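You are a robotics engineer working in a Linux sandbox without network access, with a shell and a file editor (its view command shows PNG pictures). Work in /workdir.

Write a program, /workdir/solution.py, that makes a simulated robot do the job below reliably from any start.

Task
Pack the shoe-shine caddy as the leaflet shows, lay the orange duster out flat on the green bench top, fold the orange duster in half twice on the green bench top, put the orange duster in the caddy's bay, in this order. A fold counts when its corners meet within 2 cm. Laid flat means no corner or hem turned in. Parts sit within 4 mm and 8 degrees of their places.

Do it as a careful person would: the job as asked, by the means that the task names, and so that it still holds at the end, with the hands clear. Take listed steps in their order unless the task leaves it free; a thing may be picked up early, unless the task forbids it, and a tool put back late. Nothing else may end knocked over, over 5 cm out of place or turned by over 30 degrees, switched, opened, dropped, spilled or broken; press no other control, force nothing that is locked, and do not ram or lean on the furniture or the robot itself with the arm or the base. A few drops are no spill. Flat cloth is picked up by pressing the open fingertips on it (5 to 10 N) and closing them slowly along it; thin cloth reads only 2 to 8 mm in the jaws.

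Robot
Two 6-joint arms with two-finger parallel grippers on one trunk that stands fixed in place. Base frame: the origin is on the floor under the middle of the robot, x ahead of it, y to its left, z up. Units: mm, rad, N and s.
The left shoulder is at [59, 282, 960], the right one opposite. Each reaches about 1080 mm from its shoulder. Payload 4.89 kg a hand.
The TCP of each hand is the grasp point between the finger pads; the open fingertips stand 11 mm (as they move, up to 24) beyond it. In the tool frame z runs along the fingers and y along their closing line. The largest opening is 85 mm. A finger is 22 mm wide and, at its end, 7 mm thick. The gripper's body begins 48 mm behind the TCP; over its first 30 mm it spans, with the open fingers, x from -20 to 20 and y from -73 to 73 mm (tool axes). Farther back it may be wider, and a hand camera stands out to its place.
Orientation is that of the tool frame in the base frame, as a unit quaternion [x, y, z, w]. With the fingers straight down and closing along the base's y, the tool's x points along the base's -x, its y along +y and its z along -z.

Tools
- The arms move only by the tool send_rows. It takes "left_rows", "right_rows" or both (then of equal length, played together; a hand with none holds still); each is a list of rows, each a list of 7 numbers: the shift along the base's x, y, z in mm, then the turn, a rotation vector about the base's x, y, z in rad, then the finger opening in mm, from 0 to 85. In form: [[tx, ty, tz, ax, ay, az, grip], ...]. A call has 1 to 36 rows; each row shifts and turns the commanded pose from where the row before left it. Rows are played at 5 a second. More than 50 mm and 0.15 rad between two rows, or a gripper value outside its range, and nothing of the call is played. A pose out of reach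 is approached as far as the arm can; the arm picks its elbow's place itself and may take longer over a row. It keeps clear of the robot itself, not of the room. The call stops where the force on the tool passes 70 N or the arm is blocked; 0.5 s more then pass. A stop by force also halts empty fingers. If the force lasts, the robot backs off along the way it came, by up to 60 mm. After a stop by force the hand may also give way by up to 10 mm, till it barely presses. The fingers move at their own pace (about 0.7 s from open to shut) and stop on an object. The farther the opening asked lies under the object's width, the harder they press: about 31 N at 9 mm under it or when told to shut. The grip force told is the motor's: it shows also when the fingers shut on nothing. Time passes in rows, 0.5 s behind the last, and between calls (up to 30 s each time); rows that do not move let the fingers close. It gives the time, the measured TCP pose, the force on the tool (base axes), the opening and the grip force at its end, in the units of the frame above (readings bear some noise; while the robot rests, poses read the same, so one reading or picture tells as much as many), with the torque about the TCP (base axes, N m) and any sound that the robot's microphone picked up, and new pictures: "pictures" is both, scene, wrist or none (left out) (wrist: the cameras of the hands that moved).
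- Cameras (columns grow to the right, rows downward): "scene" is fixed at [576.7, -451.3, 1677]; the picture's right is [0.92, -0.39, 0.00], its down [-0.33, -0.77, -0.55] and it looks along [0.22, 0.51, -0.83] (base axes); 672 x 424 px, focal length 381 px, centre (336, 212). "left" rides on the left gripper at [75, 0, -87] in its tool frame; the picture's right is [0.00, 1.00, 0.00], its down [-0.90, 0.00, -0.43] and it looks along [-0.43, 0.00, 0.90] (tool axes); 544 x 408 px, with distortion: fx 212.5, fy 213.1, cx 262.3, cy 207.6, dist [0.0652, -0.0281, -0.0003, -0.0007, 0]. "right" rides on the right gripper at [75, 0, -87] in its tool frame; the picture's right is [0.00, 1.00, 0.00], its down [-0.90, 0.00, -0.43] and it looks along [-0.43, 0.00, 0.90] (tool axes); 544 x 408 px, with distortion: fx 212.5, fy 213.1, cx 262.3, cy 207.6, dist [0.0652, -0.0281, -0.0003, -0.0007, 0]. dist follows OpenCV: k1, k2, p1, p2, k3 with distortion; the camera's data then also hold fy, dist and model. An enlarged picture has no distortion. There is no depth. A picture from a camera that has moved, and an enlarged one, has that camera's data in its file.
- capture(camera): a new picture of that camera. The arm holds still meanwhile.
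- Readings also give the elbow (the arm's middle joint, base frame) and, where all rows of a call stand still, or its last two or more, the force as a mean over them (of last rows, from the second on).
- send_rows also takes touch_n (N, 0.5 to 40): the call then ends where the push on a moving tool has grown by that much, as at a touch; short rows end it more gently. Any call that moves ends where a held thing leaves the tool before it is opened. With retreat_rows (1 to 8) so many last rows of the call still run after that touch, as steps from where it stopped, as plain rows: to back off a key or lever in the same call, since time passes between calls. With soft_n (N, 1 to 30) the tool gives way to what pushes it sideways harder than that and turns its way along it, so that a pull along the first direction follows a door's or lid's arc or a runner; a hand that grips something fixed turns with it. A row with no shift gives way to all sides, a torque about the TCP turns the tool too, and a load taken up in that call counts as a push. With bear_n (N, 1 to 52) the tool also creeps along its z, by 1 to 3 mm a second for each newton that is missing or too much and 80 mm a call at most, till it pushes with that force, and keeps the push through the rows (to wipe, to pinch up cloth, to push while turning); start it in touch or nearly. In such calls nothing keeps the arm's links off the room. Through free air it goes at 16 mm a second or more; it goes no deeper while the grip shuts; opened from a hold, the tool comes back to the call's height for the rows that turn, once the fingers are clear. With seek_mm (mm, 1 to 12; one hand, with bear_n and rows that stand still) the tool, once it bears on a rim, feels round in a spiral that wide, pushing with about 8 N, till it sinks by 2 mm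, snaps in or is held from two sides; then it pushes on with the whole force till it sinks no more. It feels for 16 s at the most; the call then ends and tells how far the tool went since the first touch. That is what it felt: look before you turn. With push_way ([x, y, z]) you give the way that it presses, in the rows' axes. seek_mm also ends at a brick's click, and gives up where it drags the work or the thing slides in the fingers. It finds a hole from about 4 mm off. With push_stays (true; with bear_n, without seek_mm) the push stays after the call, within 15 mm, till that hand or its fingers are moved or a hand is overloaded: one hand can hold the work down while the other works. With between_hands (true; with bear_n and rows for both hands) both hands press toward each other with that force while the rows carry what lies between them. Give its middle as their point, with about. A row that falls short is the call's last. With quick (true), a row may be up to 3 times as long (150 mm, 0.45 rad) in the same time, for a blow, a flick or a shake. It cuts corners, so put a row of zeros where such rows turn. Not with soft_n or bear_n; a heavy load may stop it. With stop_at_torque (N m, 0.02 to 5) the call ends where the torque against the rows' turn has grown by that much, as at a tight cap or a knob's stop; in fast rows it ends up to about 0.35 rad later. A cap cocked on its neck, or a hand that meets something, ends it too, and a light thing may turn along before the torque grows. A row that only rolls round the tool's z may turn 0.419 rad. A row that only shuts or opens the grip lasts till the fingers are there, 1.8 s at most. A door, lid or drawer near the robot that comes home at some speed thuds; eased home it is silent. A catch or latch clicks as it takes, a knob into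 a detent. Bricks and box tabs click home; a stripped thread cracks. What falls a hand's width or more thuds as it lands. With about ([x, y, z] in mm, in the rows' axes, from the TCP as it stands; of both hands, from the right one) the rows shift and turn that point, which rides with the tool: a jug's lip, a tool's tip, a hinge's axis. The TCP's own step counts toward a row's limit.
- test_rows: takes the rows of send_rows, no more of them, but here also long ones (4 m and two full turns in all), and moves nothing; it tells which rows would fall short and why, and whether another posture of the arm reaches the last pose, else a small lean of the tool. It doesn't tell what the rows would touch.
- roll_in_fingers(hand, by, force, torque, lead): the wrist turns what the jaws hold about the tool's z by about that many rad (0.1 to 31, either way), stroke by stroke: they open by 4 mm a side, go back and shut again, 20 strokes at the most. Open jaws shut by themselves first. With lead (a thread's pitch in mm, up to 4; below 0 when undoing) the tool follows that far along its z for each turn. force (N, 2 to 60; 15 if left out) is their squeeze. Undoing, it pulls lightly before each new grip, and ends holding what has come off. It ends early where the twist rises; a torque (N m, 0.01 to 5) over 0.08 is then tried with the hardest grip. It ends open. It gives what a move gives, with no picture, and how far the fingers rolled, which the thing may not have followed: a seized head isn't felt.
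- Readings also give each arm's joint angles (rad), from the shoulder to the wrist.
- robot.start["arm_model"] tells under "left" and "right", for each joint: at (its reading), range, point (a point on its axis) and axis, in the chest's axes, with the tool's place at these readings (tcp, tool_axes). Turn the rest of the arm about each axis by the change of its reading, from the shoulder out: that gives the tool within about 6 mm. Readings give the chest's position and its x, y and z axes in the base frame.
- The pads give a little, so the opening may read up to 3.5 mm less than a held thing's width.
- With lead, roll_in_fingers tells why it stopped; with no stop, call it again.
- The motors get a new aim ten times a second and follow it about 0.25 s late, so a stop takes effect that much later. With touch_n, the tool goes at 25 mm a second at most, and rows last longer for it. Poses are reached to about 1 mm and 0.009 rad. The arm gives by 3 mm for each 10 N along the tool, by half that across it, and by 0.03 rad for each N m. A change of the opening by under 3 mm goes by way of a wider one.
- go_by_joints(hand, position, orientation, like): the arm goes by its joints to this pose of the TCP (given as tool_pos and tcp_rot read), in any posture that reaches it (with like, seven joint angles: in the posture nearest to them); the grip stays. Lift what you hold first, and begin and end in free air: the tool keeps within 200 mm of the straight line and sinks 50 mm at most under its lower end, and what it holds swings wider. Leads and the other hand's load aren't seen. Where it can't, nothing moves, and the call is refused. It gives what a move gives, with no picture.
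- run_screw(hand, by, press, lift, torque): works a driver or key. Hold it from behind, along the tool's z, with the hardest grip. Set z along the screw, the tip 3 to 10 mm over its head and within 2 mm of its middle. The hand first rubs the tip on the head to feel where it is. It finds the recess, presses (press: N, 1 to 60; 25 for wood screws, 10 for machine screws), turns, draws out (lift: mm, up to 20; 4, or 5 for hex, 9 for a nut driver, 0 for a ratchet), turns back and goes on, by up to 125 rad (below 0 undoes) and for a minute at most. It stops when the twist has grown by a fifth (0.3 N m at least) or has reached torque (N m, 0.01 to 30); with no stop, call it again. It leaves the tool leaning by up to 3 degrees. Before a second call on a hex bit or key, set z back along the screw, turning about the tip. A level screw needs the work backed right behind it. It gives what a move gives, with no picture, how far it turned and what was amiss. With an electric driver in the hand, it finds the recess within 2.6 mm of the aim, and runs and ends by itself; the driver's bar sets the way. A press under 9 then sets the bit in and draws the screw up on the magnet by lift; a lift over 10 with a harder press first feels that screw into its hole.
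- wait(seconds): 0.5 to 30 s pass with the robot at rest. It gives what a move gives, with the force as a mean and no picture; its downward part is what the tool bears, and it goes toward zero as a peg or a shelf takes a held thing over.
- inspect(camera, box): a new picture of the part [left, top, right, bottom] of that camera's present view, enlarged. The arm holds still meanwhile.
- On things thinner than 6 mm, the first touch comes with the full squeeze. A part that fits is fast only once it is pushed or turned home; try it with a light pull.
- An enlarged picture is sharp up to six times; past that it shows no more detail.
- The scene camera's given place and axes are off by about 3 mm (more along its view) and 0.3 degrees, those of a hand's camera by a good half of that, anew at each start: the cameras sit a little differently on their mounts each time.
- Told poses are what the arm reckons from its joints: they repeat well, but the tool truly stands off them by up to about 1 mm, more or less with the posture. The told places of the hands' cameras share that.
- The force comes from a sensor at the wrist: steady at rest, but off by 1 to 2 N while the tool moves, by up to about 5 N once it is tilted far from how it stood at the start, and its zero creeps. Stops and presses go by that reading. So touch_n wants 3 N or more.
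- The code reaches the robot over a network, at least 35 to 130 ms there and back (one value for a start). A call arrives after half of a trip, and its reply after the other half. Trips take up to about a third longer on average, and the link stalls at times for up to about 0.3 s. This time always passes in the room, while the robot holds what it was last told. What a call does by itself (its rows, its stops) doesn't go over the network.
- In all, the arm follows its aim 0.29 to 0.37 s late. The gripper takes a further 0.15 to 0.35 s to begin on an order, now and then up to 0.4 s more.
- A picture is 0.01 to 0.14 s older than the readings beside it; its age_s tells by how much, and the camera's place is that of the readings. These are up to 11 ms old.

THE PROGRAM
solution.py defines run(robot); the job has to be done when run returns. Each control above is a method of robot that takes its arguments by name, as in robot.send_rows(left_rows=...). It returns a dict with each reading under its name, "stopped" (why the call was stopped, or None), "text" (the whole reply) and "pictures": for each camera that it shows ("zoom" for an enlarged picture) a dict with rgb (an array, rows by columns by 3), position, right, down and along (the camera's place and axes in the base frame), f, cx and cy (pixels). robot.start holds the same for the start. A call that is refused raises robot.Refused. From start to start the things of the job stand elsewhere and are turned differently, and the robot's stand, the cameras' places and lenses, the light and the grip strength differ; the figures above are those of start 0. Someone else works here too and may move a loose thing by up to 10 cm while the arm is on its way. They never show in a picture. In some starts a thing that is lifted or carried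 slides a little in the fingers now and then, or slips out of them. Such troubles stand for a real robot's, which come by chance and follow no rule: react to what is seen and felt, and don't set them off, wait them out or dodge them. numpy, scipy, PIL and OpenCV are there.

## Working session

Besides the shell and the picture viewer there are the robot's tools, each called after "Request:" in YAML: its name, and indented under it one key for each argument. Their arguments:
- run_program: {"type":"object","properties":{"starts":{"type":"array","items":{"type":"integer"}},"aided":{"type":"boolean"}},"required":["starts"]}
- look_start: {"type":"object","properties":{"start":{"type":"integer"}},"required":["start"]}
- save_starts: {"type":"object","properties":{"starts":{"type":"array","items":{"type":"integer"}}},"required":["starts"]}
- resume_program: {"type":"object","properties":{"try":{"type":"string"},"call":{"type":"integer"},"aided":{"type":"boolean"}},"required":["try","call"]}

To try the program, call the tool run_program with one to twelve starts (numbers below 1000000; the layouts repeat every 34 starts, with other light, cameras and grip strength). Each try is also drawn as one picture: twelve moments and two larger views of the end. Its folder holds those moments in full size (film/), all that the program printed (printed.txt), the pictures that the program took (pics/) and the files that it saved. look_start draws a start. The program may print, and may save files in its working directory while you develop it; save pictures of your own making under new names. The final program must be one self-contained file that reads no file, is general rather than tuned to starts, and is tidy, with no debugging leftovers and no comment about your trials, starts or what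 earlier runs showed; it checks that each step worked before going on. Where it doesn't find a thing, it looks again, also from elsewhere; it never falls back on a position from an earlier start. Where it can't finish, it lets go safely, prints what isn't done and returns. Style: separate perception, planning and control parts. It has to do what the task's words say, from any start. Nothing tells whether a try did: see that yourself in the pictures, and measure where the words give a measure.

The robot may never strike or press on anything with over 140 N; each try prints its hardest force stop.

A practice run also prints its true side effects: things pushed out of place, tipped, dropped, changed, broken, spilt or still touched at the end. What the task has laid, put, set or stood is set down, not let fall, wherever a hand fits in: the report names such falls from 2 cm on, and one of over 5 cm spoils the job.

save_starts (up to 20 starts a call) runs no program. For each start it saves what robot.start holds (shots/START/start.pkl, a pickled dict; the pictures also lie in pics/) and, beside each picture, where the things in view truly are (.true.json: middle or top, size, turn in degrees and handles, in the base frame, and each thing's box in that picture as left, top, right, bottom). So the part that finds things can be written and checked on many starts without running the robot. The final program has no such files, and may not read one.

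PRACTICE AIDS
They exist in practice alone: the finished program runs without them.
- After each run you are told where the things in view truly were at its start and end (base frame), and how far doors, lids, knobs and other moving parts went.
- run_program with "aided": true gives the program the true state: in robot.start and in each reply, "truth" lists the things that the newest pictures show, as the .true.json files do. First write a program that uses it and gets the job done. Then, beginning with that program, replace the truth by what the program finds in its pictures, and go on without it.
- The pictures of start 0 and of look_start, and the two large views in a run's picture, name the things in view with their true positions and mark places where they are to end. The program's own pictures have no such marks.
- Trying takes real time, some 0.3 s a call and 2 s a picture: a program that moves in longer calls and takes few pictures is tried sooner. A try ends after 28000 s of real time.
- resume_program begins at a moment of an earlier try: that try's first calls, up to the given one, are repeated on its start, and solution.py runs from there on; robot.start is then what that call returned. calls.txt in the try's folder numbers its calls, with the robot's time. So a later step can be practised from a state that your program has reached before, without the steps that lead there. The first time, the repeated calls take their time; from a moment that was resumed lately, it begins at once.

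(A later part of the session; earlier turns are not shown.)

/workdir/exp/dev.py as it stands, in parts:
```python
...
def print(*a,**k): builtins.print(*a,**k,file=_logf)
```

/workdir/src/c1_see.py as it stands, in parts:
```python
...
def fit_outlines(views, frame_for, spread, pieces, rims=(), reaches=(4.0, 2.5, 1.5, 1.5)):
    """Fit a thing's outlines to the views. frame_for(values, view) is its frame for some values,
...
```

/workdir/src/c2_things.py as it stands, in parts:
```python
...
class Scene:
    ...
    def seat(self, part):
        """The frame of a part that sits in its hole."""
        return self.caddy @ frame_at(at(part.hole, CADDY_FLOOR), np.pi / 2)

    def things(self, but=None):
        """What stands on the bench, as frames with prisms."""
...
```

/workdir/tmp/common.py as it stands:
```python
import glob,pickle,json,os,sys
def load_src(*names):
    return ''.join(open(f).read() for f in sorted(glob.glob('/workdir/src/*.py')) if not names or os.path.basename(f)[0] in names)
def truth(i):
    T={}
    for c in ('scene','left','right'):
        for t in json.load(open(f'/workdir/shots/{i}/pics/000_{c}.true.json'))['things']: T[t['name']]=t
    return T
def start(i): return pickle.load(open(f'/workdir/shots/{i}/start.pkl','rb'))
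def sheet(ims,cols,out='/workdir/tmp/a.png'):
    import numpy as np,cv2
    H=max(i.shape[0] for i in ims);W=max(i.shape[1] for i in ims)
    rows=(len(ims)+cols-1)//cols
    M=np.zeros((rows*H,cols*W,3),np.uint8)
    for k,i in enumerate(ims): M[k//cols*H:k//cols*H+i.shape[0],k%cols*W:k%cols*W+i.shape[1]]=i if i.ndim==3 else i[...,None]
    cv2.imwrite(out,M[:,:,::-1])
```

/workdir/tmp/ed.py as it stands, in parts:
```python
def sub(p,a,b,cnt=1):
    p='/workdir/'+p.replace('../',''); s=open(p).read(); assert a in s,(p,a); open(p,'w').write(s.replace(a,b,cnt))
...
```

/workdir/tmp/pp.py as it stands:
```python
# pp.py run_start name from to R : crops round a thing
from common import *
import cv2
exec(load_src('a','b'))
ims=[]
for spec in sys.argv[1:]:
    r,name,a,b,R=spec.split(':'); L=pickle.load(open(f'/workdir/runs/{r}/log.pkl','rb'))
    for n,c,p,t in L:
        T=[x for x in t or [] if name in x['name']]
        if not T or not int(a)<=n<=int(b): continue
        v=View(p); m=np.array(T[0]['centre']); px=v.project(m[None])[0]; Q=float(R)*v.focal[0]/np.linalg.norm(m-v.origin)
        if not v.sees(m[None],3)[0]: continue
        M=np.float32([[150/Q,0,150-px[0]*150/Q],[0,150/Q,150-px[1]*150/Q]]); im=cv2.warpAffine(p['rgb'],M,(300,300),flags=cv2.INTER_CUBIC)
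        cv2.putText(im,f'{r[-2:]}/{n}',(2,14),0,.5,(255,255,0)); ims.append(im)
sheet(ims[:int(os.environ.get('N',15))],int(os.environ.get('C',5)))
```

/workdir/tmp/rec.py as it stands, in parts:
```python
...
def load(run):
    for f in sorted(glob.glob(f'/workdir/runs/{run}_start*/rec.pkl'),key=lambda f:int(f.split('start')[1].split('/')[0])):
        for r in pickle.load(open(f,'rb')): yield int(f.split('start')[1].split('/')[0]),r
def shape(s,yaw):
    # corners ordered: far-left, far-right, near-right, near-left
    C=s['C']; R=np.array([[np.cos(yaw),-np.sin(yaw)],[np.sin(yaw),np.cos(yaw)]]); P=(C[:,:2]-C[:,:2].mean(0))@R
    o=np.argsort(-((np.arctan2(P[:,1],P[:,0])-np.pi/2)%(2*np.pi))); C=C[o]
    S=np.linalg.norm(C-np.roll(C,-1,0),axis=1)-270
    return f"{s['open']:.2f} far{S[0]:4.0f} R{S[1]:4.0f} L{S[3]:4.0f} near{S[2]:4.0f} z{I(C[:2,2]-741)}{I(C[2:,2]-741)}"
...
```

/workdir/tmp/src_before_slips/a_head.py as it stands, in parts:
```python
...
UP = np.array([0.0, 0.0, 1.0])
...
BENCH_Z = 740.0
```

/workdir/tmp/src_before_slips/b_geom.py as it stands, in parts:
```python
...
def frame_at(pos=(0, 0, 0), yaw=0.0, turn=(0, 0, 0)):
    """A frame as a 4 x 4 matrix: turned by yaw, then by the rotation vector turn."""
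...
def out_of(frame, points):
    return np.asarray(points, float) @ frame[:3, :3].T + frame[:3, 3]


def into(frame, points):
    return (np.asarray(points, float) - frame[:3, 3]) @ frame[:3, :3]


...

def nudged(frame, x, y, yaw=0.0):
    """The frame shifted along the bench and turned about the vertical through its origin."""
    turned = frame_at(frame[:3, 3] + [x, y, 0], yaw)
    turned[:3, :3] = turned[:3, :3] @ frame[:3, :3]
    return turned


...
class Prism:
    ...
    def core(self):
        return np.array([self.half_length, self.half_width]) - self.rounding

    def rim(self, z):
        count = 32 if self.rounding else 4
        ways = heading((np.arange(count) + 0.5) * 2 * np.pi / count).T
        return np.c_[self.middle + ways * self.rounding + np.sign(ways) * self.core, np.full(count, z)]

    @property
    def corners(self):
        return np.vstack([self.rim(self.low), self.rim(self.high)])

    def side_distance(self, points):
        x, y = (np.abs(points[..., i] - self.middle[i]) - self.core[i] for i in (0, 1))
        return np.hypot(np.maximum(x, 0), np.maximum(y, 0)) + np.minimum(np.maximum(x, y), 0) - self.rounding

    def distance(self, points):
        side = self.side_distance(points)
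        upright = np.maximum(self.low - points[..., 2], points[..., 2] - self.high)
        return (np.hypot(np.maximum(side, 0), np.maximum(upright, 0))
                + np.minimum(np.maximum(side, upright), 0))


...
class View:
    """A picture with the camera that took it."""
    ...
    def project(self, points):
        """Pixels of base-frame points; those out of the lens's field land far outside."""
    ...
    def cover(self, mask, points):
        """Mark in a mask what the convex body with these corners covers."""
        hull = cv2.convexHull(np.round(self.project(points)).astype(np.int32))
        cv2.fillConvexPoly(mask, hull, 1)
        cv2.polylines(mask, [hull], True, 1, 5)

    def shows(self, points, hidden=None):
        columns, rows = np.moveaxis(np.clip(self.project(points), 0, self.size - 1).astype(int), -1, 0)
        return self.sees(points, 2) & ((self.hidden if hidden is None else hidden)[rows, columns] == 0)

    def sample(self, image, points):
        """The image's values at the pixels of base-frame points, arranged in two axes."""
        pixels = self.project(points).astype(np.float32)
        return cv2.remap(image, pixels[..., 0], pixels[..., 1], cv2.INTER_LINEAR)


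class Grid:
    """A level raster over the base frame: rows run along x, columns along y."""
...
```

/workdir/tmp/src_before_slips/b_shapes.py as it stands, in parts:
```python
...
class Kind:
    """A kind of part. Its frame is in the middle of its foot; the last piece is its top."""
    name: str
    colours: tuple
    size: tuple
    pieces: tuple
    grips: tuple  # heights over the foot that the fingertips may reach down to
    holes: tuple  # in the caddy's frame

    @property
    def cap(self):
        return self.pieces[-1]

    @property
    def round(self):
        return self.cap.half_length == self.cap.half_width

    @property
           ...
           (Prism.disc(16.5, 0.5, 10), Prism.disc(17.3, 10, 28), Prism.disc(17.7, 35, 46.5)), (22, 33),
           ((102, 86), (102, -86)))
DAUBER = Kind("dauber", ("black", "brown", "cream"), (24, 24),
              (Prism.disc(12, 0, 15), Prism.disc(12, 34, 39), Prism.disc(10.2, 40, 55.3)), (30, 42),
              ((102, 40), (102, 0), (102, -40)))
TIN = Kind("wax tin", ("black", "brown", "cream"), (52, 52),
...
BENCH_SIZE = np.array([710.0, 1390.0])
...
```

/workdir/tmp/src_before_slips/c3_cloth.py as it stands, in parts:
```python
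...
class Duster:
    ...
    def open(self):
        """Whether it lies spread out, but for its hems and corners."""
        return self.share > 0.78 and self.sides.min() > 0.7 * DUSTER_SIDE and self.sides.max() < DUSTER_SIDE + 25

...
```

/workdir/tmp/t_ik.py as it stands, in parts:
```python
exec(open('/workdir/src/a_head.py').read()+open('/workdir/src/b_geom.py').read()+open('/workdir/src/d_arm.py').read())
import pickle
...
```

View /workdir/tmp/a.png

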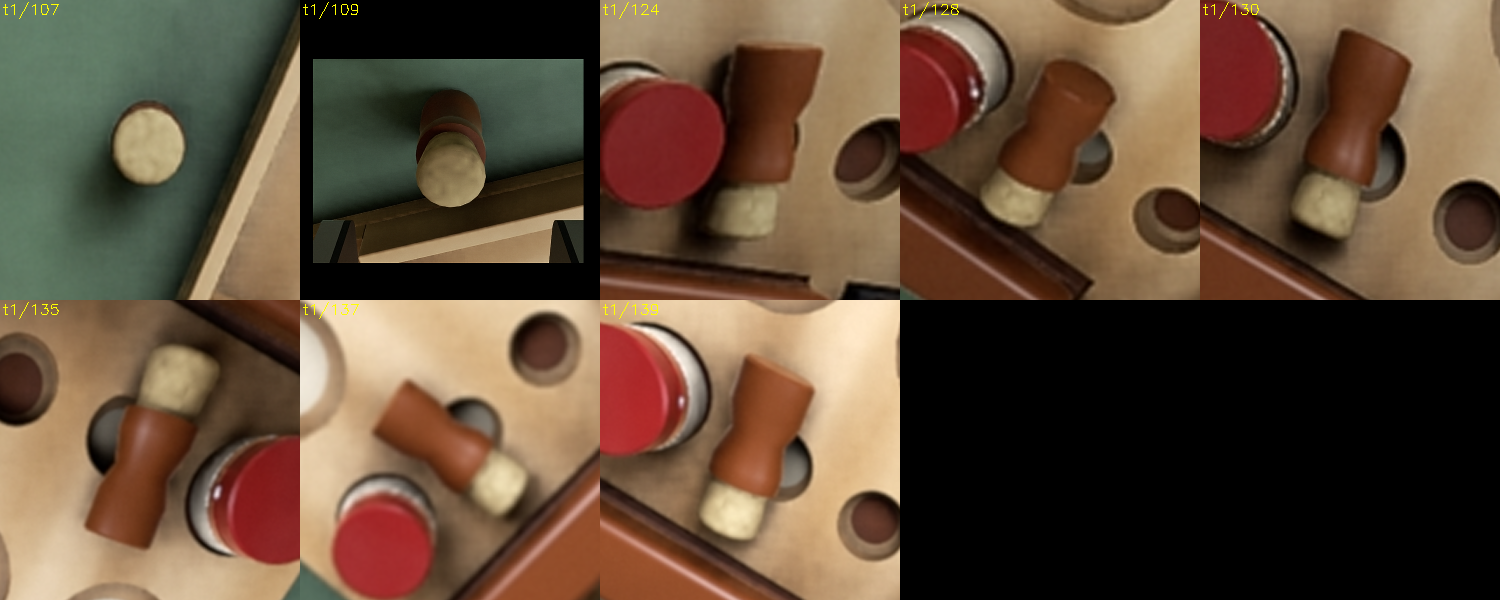

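```bash
cd /workdir; cp -r src tmp/src_before_stray; cd tmp; python3 - <<'E'
from ed import *
sub('src/b_shapes.py','''    holes: tuple  # in the caddy's frame
''','''    holes: tuple  # in the caddy's frame
    band: tuple = ()  # the heights between which it has another colour than its own, and that colour
''')
sub('src/b_shapes.py','''    @property
    def bulk(self):''','''    @property
    def middle(self):
        return self.cap.high / 2 * UP

    def coat(self, colour):
        """The part roughly, as prisms of one colour each."""
        low, high, second = self.band or (0, 0, None)
        layers = ((0, low, colour), (low, high, second), (high, self.cap.high, colour))
        return [(replace(self.foot, low=a, high=b), paint) for a, b, paint in layers if b > a]

    @property
    def bulk(self):''')
sub('src/b_shapes.py','''           ((102, 86), (102, -86)))''','''           ((102, 86), (102, -86)), (10, 28, "cream"))''')
sub('src/b_shapes.py','''              ((102, 40), (102, 0), (102, -40)))''','''              ((102, 40), (102, 0), (102, -40)), (39, 55.3, "wood"))''')
sub('src/b_geom.py','''def nudged(frame''','''def tilt_of(frame):
    return float(np.arccos(np.clip(frame[2, 2], -1, 1)))


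def nudged(frame''')
E
cat > /workdir/src/c2_z_stray.py <<'E'


# ======================================================================================
# Perception: a part that has slipped or fallen, and may lie anyhow
# ======================================================================================

def colour_gains(sight, scene, part):
    """For each colour of a part, how much each pixel speaks for it rather than for the bench or the caddy.
    What the known things cover counts for nothing."""
    known, wooden = sight.hidden.copy(), np.zeros_like(sight.hidden)
    for frame, piece in scene.things(but=part):
        sight.cover(wooden if frame is scene.caddy else known, out_of(frame, piece.corners))
    dots = np.zeros_like(known)
    for one in scene.loose:
        sight.cover(dots, out_of(scene.seat(one), replace(one.kind.foot, high=0).corners))
    like = sight.likeness
    return {paint: (like[paint] * (1 - (wooden if paint == "wood" else dots))
                    - like["green"] - like["wood"] * (paint != "wood")) * (1 - known)
            for _, paint in part.kind.coat(part.colour)}


def stray_spots(sight, scene, part):
    """Where the sight shows the part's colour with no known thing to account for it, the largest patches first."""
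    grid = Grid(scene.bench, scene.bench + BENCH_SIZE, 2.0)
    points = grid.points(BENCH_Z + 30)
    gain = sight.sample(colour_gains(sight, scene, part)[part.colour], points)
    labels, count = ndimage.label(ndimage.binary_opening((gain > 0.3) & sight.shows(points), iterations=2))
    patches = sorted((points[labels == i + 1][:, :2] for i in range(count)), key=len, reverse=True)
    return [patch.mean(0) for patch in patches if 150 < len(patch) * grid.step ** 2 < 9000]


def paint_judge(sights, scene, part):
    """A function that tells what share of the part's silhouettes has its colours, were it at some frame."""
    coat = part.kind.coat(part.colour)
    corners = np.array([piece.corners for piece, _ in coat])
    shrink = 3
    gains = [{paint: cv2.resize(gain, None, fx=1 / shrink, fy=1 / shrink, interpolation=cv2.INTER_AREA)
              for paint, gain in colour_gains(sight, scene, part).items()} for sight in sights]

    def merit(frame):
        total, points = 0.0, out_of(frame, corners)
        for sight, gain in zip(sights, gains):
            pixels = np.round(16 * ((sight.project(points) + 0.5) / shrink - 0.5)).astype(np.int32)
            labels = np.zeros(gain[part.colour].shape, np.uint8)
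            for i in range(len(coat))[::1 if into(frame, sight.origin)[2] > part.kind.middle[2] else -1]:
                cv2.fillConvexPoly(labels, cv2.convexHull(pixels[i]), i + 1, shift=4)
            pixel = shrink * np.linalg.norm(frame[:3, 3] - sight.origin) / sight.focal[0]
            total += pixel ** 2 * sum(gain[paint][labels == i + 1].sum() for i, (_, paint) in enumerate(coat))
        return total / (len(sights) * part.kind.size[0] * part.kind.cap.high)

    return merit


def colour_core(sights, scene, part, xy):
    """The point near xy that all the sights show most thickly in the part's colour."""
    grid = Grid(xy - 50, xy + 50, 4.0)
    points = np.array([grid.points(BENCH_Z + z) for z in range(8, 90, 4)])
    shown = sum(sight.sample(colour_gains(sight, scene, part)[part.colour], points.reshape(len(points), -1, 3))
                for sight in sights)
    return points.reshape(-1, 3)[ndimage.uniform_filter(shown.reshape(points.shape[:3]), 5, mode="constant").argmax()]


def find_stray(sights, scene, part, xy):
    """The frame of a part that lies anyhow near xy, how well its colours fit and the share of outline found."""
    kind = part.kind
    merit = paint_judge(sights, scene, part)
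    steps = np.array([1, 1, 1, 0.035, 0.035, 1e-4 if kind.round else 0.035])

    def moved(frame, values):
        return frame @ frame_at(kind.middle + values[:3], turn=values[3:]) @ frame_at(-kind.middle)

    def climb(frame, size, tries):
        simplex = np.vstack([np.zeros(6), np.diag(size * steps)])
        best = optimize.minimize(lambda values: -merit(moved(frame, values)), np.zeros(6), method="Nelder-Mead",
                                 options=dict(initial_simplex=simplex, maxfev=tries))
        return moved(frame, best.x)

    def sharpen(frame):
        values, found = fit_outlines(sights, lambda values, _: moved(frame, values), 3 * steps, kind.pieces)
        return moved(frame, values), merit(moved(frame, values)), found

    core = colour_core(sights, scene, part, xy)
    tilts = (0.3, np.pi / 2, np.pi - 0.3) if kind.round else (0.0, 0.6)
    frames = [frame_at(core, yaw) @ frame_at(turn=(tilt, 0, 0)) @ frame_at(-kind.middle)
              for tilt in tilts for yaw in np.arange(8) * np.pi / 4]
    frames = sorted((climb(frame, 8, 150) for frame in frames), key=merit)[-5:]
    return max((sharpen(climb(frame, 4, 300)) for frame in frames), key=lambda fit: fit[1] + fit[2])
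E
cat /workdir/tmp/s1.py | head -40; cat /workdir/tmp/ed.py; grep -n "zoom\|inspect" /workdir/runs/018_start1/calls.txt | sed -n 40,70p | cut -c1-150
```

```text
from common import *
import time,pl1
exec(load_src())
np.set_printoptions(precision=2,suppress=True,linewidth=200)
def scene_of(i,packed=True):
    T=pl1.true_scene(i); sc=Scene([Part(k,c,q.frame,q.hole,packed=packed) for (k,c),q in zip([(k,c) for k in LEAFLET_ORDER for c in k.colours],T.parts)],T.caddy,T.bench)
    sc.leaflet=[(f,Prism(**{k:getattr(p,k) for k in('half_length','half_width','low','high','rounding','middle')})) for f,p in T.leaflet]; return sc
def rect(c,yaw,a,b):
    r=Prism(a/2,b/2,0,0).rim(0)[:,:2]; r=np.linspace(r,np.roll(r,-1,0),200,endpoint=False).transpose(1,0,2).reshape(-1,2); return Duster(c+r@turn2(yaw).T,True)
if __name__=='__main__':
  for i in map(int,sys.argv[1:]):
    sc=scene_of(i); s=start(i); arms={h:Arm(s,h) for h in HANDS}; t0=time.time()
    d={**truth(i),**truth(i+34)}['orange duster']; site=next(find_sites(arms,sc,np.array(d['centre'][:2])),None); t1=time.time()
    out=f"{i} {(sc.bench+BENCH_SIZE/2).astype(int)} site {site.middle-sc.caddy[:2,3]} {site.yaw}"
    h=plan_fold(arms,sc,rect(site.middle,site.yaw,270,270),0)
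    if h:
        w=h.pinches['left'].inward; out+=f" f1 way {w} cost {h.cost:.1f}"; c=site.middle+w*67
        h=plan_fold(arms,sc,rect(c,angle_of(w),138,270),1)
    if h:
        (hand,p),=h.pinches.items(); out+=f" f2 {hand} {p.inward} {h.cost:.1f}"; c=c+p.inward*67
        h=plan_stow(arms,sc,rect(c,angle_of(w),138,138),-p.inward)
    if h: out+=f" stow {list(h.grips)} {h.cost:.1f}"
    print(out,f'{t1-t0:.0f}s {time.time()-t1:.0f}s',flush=True)
def sub(p,a,b,cnt=1):
    p='/workdir/'+p.replace('../',''); s=open(p).read(); assert a in s,(p,a); open(p,'w').write(s.replace(a,b,cnt))
def between(p,a,b,new):
    p='/workdir/'+p.replace('../',''); s=open(p).read(); i=s.index(a); j=s.index(b,i+1) if b else len(s); open(p,'w').write(s[:i]+new+s[j:])
124:124 209.3 s inspect
126:126 212.1 s inspect
128:128 214.7 s inspect
130:130 216.7 s inspect
132:132 219.0 s inspect
135:135 226.9 s inspect
137:137 230.7 s inspect
139:139 233.8 s inspect
141:141 237.1 s inspect
143:143 239.3 s inspect
146:146 246.1 s inspect
148:148 248.1 s inspect
150:150 250.8 s inspect
152:152 252.6 s inspect
154:154 255.4 s inspect
156:156 258.3 s inspect
158:158 261.1 s inspect
160:160 263.1 s inspect
162:162 265.4 s inspect
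165:165 271.1 s inspect
167:167 273.2 s inspect
170:170 279.9 s inspect
172:172 281.9 s inspect
174:174 284.6 s inspect
176:176 286.3 s inspect
178:178 289.0 s inspect
180:180 291.7 s inspect
182:182 294.5 s inspect
184:184 296.7 s inspect
186:186 299.2 s inspect
189:189 304.7 s inspect
```

```bash
cd /workdir; grep -h "held" runs/018_start*/dev.txt | awk '{print}' | python3 -c "
import sys,re
for l in sys.stdin:
    m=re.search(r'true \(array\(\[([^\]]*)\]\), (\d+)',l)
    if m:
        v=[float(x) for x in m.group(1).split(',')]
        if max(map(abs,v))>2.5 or int(m.group(2))>3: print(l.strip()[:190])
"; sed -n 1,45p runs/018_start7/dev.txt | cut -c1-170
```

```text
[68 137.6] held black buffing brush found 0.90 yaw -1.62 tip -0.15 foot shift [ 0.2 -1.4 -1.4] tilt 0.2 true (array([ 0.1,  0.2, -0.1]), 8)
[90 190.6] held brown buffing brush found 1.00 yaw 1.48 tip -0.28 foot shift [-0.   0.7  0. ] tilt 0.1 true (array([0.1, 0.9, 0. ]), 16)
[34 64.0] held black buffing brush found 0.99 yaw 1.57 tip 0.00 foot shift [0.3 0.9 0.6] tilt 1.0 true (array([-0.4,  2.6,  0.7]), 1)
[53 108.6] held black buffing brush found 0.78 yaw -1.51 tip -0.20 foot shift [-0.3 -0.4 -1.6] tilt 0.8 true (array([-0.3,  0.2, -0.2]), 11)
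[70 138.2] held brown buffing brush found 0.91 yaw 1.62 tip -0.12 foot shift [-0.6  2.  -0.1] tilt 0.2 true (array([0.2, 0.8, 0.7]), 7)
[54 105.7] held black buffing brush found 0.92 yaw -1.57 tip -0.03 foot shift [-0.2 -0.8 -3.7] tilt 0.8 true (array([ 0.2,  0.8, -2.8]), 1)
[52 107.8] held black buffing brush found 0.89 yaw -1.58 tip -0.03 foot shift [-0.1 -4.4  1. ] tilt 2.2 true (array([-0.6, -2.9,  0.4]), 1)
[89 173.3] held blue cream pot found 0.80 yaw -0.00 tip 0.00 foot shift [ 0.2 -0.5 -0.4] tilt 0.1 true (array([ 2.6, -0. , -0. ]), 1)
[96 171.3] held red cream pot found 0.92 yaw 0.53 tip 0.00 foot shift [ 0.7  0.  -0.1] tilt 0.0 true (array([3.1, 1.3, 0.4]), 0)
[33 66.8] held black buffing brush found 1.00 yaw -1.57 tip 0.00 foot shift [ 0.4 -1.9 -1.5] tilt 0.4 true (array([-0.3, -0.2, -2.9]), 1)
[34 63.7] held black buffing brush found 0.89 yaw -1.57 tip 0.00 foot shift [0.3 3.  0.2] tilt 0.2 true (array([ 0.5, 27.9, -0.8]), 0)
[44 93.3] held black buffing brush found 0.86 yaw -1.57 tip 0.00 foot shift [-0.2  3.   0.3] tilt 0.2 true (array([-0.3, 27.8, -0.3]), 1)
[52 120.9] held black buffing brush found 0.93 yaw -1.57 tip 0.00 foot shift [0.1 3.6 1.5] tilt 0.3 true (array([-0.4, 27.9, -0.8]), 0)
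[60 152.0] held black buffing brush found 0.86 yaw -1.25 tip 0.00 foot shift [-0.9  2.8  0.4] tilt 0.2 true (array([-8.3, 25.7,  0.1]), 1)
[78 185.3] held black buffing brush found 0.66 yaw 1.57 tip 0.00 foot shift [ 0.2 -4.1 -0.6] tilt 0.3 true (array([ 0.5, 23.3,  0. ]), 0)
[86 212.9] held black buffing brush found 0.70 yaw 1.57 tip 0.00 foot shift [0.1 1.2 0.4] tilt 0.0 true (array([-0.5, 24. ,  0.7]), 0)
[94 240.5] held black buffing brush found 0.61 yaw 1.57 tip 0.00 foot shift [-0.4  1.7  0.2] tilt 0.4 true (array([ 0.4, 23.7,  0.9]), 1)
[102 271.6] held black buffing brush found 0.75 yaw 1.90 tip 0.00 foot shift [ 0.8 -3.  -0.8] tilt 0.1 true (array([-7.7, 22.7,  0.8]), 0)
[118 301.0] held black buffing brush found 0.77 yaw -1.57 tip 0.00 foot shift [0.1 0.8 0.9] tilt 0.3 true (array([ 0.4, 26.2,  0.5]), 0)
[126 328.2] held black buffing brush found 0.74 yaw -1.57 tip 0.00 foot shift [0.2 1.2 0.8] tilt 0.3 true (array([ 0. , 26.1,  0.5]), 1)
[134 356.0] held black buffing brush found 0.76 yaw -1.56 tip 0.00 foot shift [-0.  -2.7  0.8] tilt 0.3 true (array([-0.3, 26.2,  0.7]), 0)
[142 383.9] held black buffing brush found 0.71 yaw -1.24 tip 0.00 foot shift [-0.9  3.2  0.2] tilt 0.1 true (array([-7.8, 24.7,  1.4]), 0)
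[158 414.6] held black buffing brush found 0.63 yaw 1.57 tip 0.00 foot shift [ 0.   3.8 -0. ] tilt 0.4 true (array([-0.3, 22.3,  0.5]), 0)
[166 442.3] held black buffing brush found 0.69 yaw 1.55 tip 0.00 foot shift [-0.2 -4.2 -0.5] tilt 0.4 true (array([ 0.3, 22.5, -0.3]), 1)
[174 469.8] held black buffing brush found 0.60 yaw 1.57 tip 0.00 foot shift [ 0.2 -0.7 -0.4] tilt 0.2 true (array([ 0.2, 23. , -0.1]), 0)
[183 502.1] held black buffing brush found 0.70 yaw 1.90 tip 0.00 foot shift [-0.2  0.7 -0.2] tilt 0.2 true (array([-7.4, 21.2,  0.4]), 1)
[200 532.6] held black buffing brush found 0.68 yaw 1.57 tip 0.00 foot shift [ 1.1 -4.1  0.4] tilt 0.4 true (array([-0. , 21.4,  0.4]), 0)
[209 561.2] held black buffing brush found 0.71 yaw 1.56 tip 0.00 foot shift [ 0.8 -4.   0.5] tilt 0.9 true (array([ 0.7, 21.7,  0.5]), 0)
[219 591.0] held black buffing brush found 0.71 yaw 1.56 tip 0.00 foot shift [ 0.8 -1.1  0.1] tilt 0.4 true (array([ 0.2, 21.6,  0.7]), 0)
[229 624.5] held black buffing brush found 0.74 yaw 1.92 tip 0.00 foot shift [ 1.3 -3.5 -0.2] tilt 0.1 true (array([-7.2, 20.5,  1.2]), 2)
[245 653.5] held black buffing brush found 0.76 yaw -1.58 tip 0.00 foot shift [0.3 4.  0.8] tilt 0.6 true (array([ 0.2, 23.7,  0.8]), 0)
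[253 681.1] held black buffing brush found 0.77 yaw -1.57 tip 0.00 foot shift [0.3 0.8 0.9] tilt 0.3 true (array([-0.2, 24.6,  0.4]), 1)
[262 709.8] held black buffing brush found 0.74 yaw -1.57 tip 0.00 foot shift [-0.1  0.2  0.5] tilt 0.1 true (array([-0.5, 23.7, -0.2]), 2)
[270 740.9] held black buffing brush found 0.75 yaw -1.21 tip 0.00 foot shift [-0.   0.  -0.2] tilt 0.3 true (array([-8.5, 22.5,  0.2]), 1)
[288 773.5] held black buffing brush found 0.72 yaw 1.56 tip 0.00 foot shift [-0.   4.5  0.4] tilt 0.0 true (array([-0.3, 24.5,  0.1]), 1)
[296 801.0] held black buffing brush found 0.72 yaw 1.57 tip 0.00 foot shift [ 0.  -4.1 -0.5] tilt 0.1 true (array([ 0.2, 23.9,  0.2]), 0)
[304 828.8] held black buffing brush found 0.68 yaw 1.56 tip 0.00 foot shift [ 0.3 -3.7  0.2] tilt 0.4 true (array([ 0.8, 24.3,  0.7]), 1)
[247 460.6] held cream wax tin found 0.83 yaw 0.52 tip 0.00 foot shift [-0.6 -1.1 -0.9] tilt 1.5 true (array([-0.6, -0.6, -6.5]), 1)
[253 484.9] held cream wax tin found 0.79 yaw 0.52 tip 0.00 foot shift [-1.  -1.4 -0.3] tilt 1.7 true (array([-0. , -0.7, -7.5]), 1)
[259 498.2] held cream wax tin found 0.82 yaw 0.52 tip 0.00 foot shift [-0.4 -0.8 -1.2] tilt 1.7 true (array([ 0.2, -0.6, -6.9]), 0)
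[266 516.9] held cream wax tin found 0.85 yaw 0.53 tip 0.00 foot shift [-1.  -1.2 -0.7] tilt 1.7 true (array([-0.3, -0.4, -6.8]), 1)
bench err [1. 1.] caddy err [2.4 3.2] leaflet [(array([ 951., -130.]), np.float64(2.6), np.float64(216.18929410029753))] [1037.0, -130.0, 873.0]
mount [-1.9  0.2 -3.3] caddy err [0.2 1.2]
[15 24.0] survey black buffing brush ['black buffing brush', 'brown buffing brush', 'blue cream pot', 'red cream pot', 'black dauber', 'brown dauber', 'cream dauber', 'bl
[25 35.0] surveyed black buffing brush []
[27 52.9] pick black buffing brush right pitch -0.25 grip 19 yaw -1.23 open 52.0 found 0.88 moved [-1.4  2. ] err [-0.4  1.9] 0.5
[31 59.7] gripped black buffing brush 30.0 43.0 [0.3, -0.5, 1.0]
[33 63.7] caddy black buffing brush found 0.83 moved [ 0.7 -0.1] yaw 0.20
[34 63.7] held black buffing brush found 0.89 yaw -1.57 tip 0.00 foot shift [0.3 3.  0.2] tilt 0.2 true (array([ 0.5, 27.9, -0.8]), 0)
[38 69.5] down black buffing brush [ 0.9  0.2 11.5] [-1.0, 0.2, 1.3] [-0.04, -0.14, -0.04] stopped in row 6 (right hand):
      call 39 send_rows the right tool went since the first touch: [-5.8, -3.7, -1.5]
[39 86.8] seek black buffing brush [-4.9 -3.4 10.2] [8.6, 1.6, 4.0] [0.23, -0.33, -0.05] 
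[40 88.5] slide black buffing brush [-5.  -3.2 10.3] [8.0, -3.8, 4.4] [0.13, -0.34, -0.03] 
[41 90.6] slide black buffing brush [-5.5 -5.   9.4] [7.6, 4.3, 3.4] [0.27, -0.36, -0.07] 
[43 93.3] caddy black buffing brush found 0.80 moved [-3.7 -0.6] yaw 0.06
[44 93.3] held black buffing brush found 0.86 yaw -1.57 tip 0.00 foot shift [-0.2  3.   0.3] tilt 0.2 true (array([-0.3, 27.8, -0.3]), 1)
[46 97.1] down black buffing brush [-0.1  0.1 11.4] [-0.3, 0.1, 0.9] [0.03, -0.05, -0.04] stopped in row 6 (right hand):
      call 47 send_rows the right tool went since the first touch: [-0.6, 0.9, -1.4]
[47 114.4] seek black buffing brush [-0.4  0.8  9.6] [-8.1, -5.8, 6.6] [0.14, 0.13, 0.29] 
[48 116.0] slide black buffing brush [-1.   3.5  9.9] [-5.7, -4.7, 4.2] [0.15, 0.11, 0.2] 
[49 118.1] slide black buffing brush [-0.6  3.1  9. ] [-5.6, 2.8, 4.0] [0.42, 0.03, 0.25] 
[51 120.9] caddy black buffing brush found 0.81 moved [-0.1 -0.1] yaw 0.23
[52 120.9] held black buffing brush found 0.93 yaw -1.57 tip 0.00 foot shift [0.1 3.6 1.5] tilt 0.3 true (array([-0.4, 27.9, -0.8]), 0)
[54 124.5] down black buffing brush [-0.1  0.1 12.1] [-0.8, 0.0, 0.9] [0.1, -0.09, -0.03] stopped in row 5 (right hand):
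      call 55 send_rows the right tool went since the first touch: [-0.5, -0.1, -1.0]
[55 141.8] seek black buffing brush [-0.4 -0.1 10.7] [-0.8, -2.2, 6.1] [0.28, -0.03, -0.02] 
[56 143.5] slide black buffing brush [-0.5  2.6 10.9] [0.1, -2.1, 4.4] [0.2, 0.03, -0.02] 
[57 145.8] slide black buffing brush [-1.4 -1.1 10.6] [-0.2, 1.6, 4.1] [0.2, -0.01, -0.08] 
[58 148.5] trouble black buffing brush it does not go into its hole
[60 152.0] held black buffing brush found 0.86 yaw -1.25 tip 0.00 foot shift [-0.9  2.8  0.4] tilt 0.2 true (array([-8.3, 25.7,  0.1]), 1)
black buffing brush: it does not go into its hole; looking again
[70 172.8] pick black buffing brush right pitch 0.25 grip 19 yaw 1.89 open 52.0 found 0.72 moved [0.3 1. ] err [  7.9 -22.1] -0.3
[75 181.4] gripped black buffing brush 30.0 42.6 [-0.5, 0.3, 0.2]
[77 185.3] caddy black buffing brush found 0.94 moved [1.  0.6] yaw 0.01
[78 185.3] held black buffing brush found 0.66 yaw 1.57 tip 0.00 foot shift [ 0.2 -4.1 -0.6] tilt 0.3 true (array([ 0.5, 23.3,  0. ]), 0)
[80 189.1] down black buffing brush [ 0.4 -0.5  9.8] [-0.6, -0.3, -0.1] [0.06, -0.11, -0.05] stopped in row 6 (right hand):
      call 81 send_rows the right tool went since the first touch: [-4.7, -5.8, -0.6]
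[81 206.4] seek black buffing brush [-4.  -6.3  9.8] [1.1, -2.0, 5.1] [0.21, -0.09, 0.02] 
[82 208.1] slide black buffing brush [-3.9 -4.6  9.7] [1.3, -2.6, 3.3] [0.12, -0.15, 0.04] 
[83 210.2] slide black buffing brush [-4.  -6.5  9.2] [3.2, 2.4, 4.5] [0.31, -0.12, 0.01] 
[85 212.9] caddy black buffing brush found 0.93 moved [-2.2 -0.7] yaw -0.08
[86 212.9] held black buffing brush found 0.70 yaw 1.57 tip 0.00 foot shift [0.1 1.2 0.4] tilt 0.0 true (array([-0.5, 24. ,  0.7]), 0)
[88 216.7] down black buffing brush [ 0.3  0.4 10.6] [0.1, 0.4, 0.1] [0.02, -0.03, -0.02] stopped in row 6 (right hand):
      call 89 send_rows the right tool went since the first touch: [-2.7, 3.3, -0.7]
[89 234.0] seek black buffing brush [-2.4  3.5 10.3] [3.4, -3.4, 4.5] [0.12, -0.29, -0.05] 
[90 235.7] slide black buffing brush [-2.3  6.  10.2] [2.4, -3.4, 3.5] [0.17, -0.22, -0.02] 
```

```bash
cd /workdir/tmp; python3 - <<'E'
from common import *
exec(load_src('a','b'))
np.set_printoptions(precision=1,suppress=True,linewidth=200)
X=pickle.load(open('/workdir/runs/018_start7/extra.pkl','rb')); L=pickle.load(open('/workdir/runs/018_start7/log.pkl','rb'))
for x in X[:6]: print(x[0],x[3][:3,3],'centre in tool',into(x[2],np.array(x[6]['centre'])),'nominal',out_of(x[3],[0,0,17.7]))
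for n,c,p,t in L:
    if n in(27,70):
        v=View(p); T=[x for x in t if x['name']=='black buffing brush'][0]; print(n,v.origin,T)
E
sed -n 27,34p /workdir/runs/018_start7/calls.txt | cut -c1-200; python3 pp.py "018_start7:black buffing:27:45:80"
```

```text
34 [-7.3  0.  43.9] centre in tool [23.9  0.4 34.3] nominal [-2.9  0.  26.7]
44 [-7.3  0.  43.9] centre in tool [24.  -0.2 33.6] nominal [-2.9  0.  26.7]
52 [-7.3  0.  43.9] centre in tool [24.  -0.5 33.9] nominal [-2.9  0.  26.7]
60 [-7.3  0.  43.9] centre in tool [23.3  0.2 33.3] nominal [-2.9  0.  26.7]
78 [ 7.3  0.  43.9] centre in tool [-19.7  -0.4  32.4] nominal [ 2.9  0.  26.7]
86 [ 7.3  0.  43.9] centre in tool [-20.5   0.4  31.7] nominal [ 2.9  0.  26.7]
27 [ 805.6 -236.3  952.5] {'name': 'black buffing brush', 'centre': [820.0, -282.0, 758.0], 'size': [95.0, 30.0, 36.0], 'yaw': -72.0, 'tilt': 0, 'foot_top_z': [740.0, 776.0]}
70 [ 850.9 -372.1  915.3] {'name': 'black buffing brush', 'centre': [812.0, -257.0, 758.0], 'size': [95.0, 30.0, 36.0], 'yaw': -71.0, 'tilt': 0, 'foot_top_z': [740.0, 776.0]}
27 53.0 s inspect
28 54.0 s send_rows
29 57.0 s send_rows
30 58.0 s send_rows
31 59.7 s send_rows
32 63.7 s send_rows
33 63.7 s inspect
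34 63.9 s inspect
```

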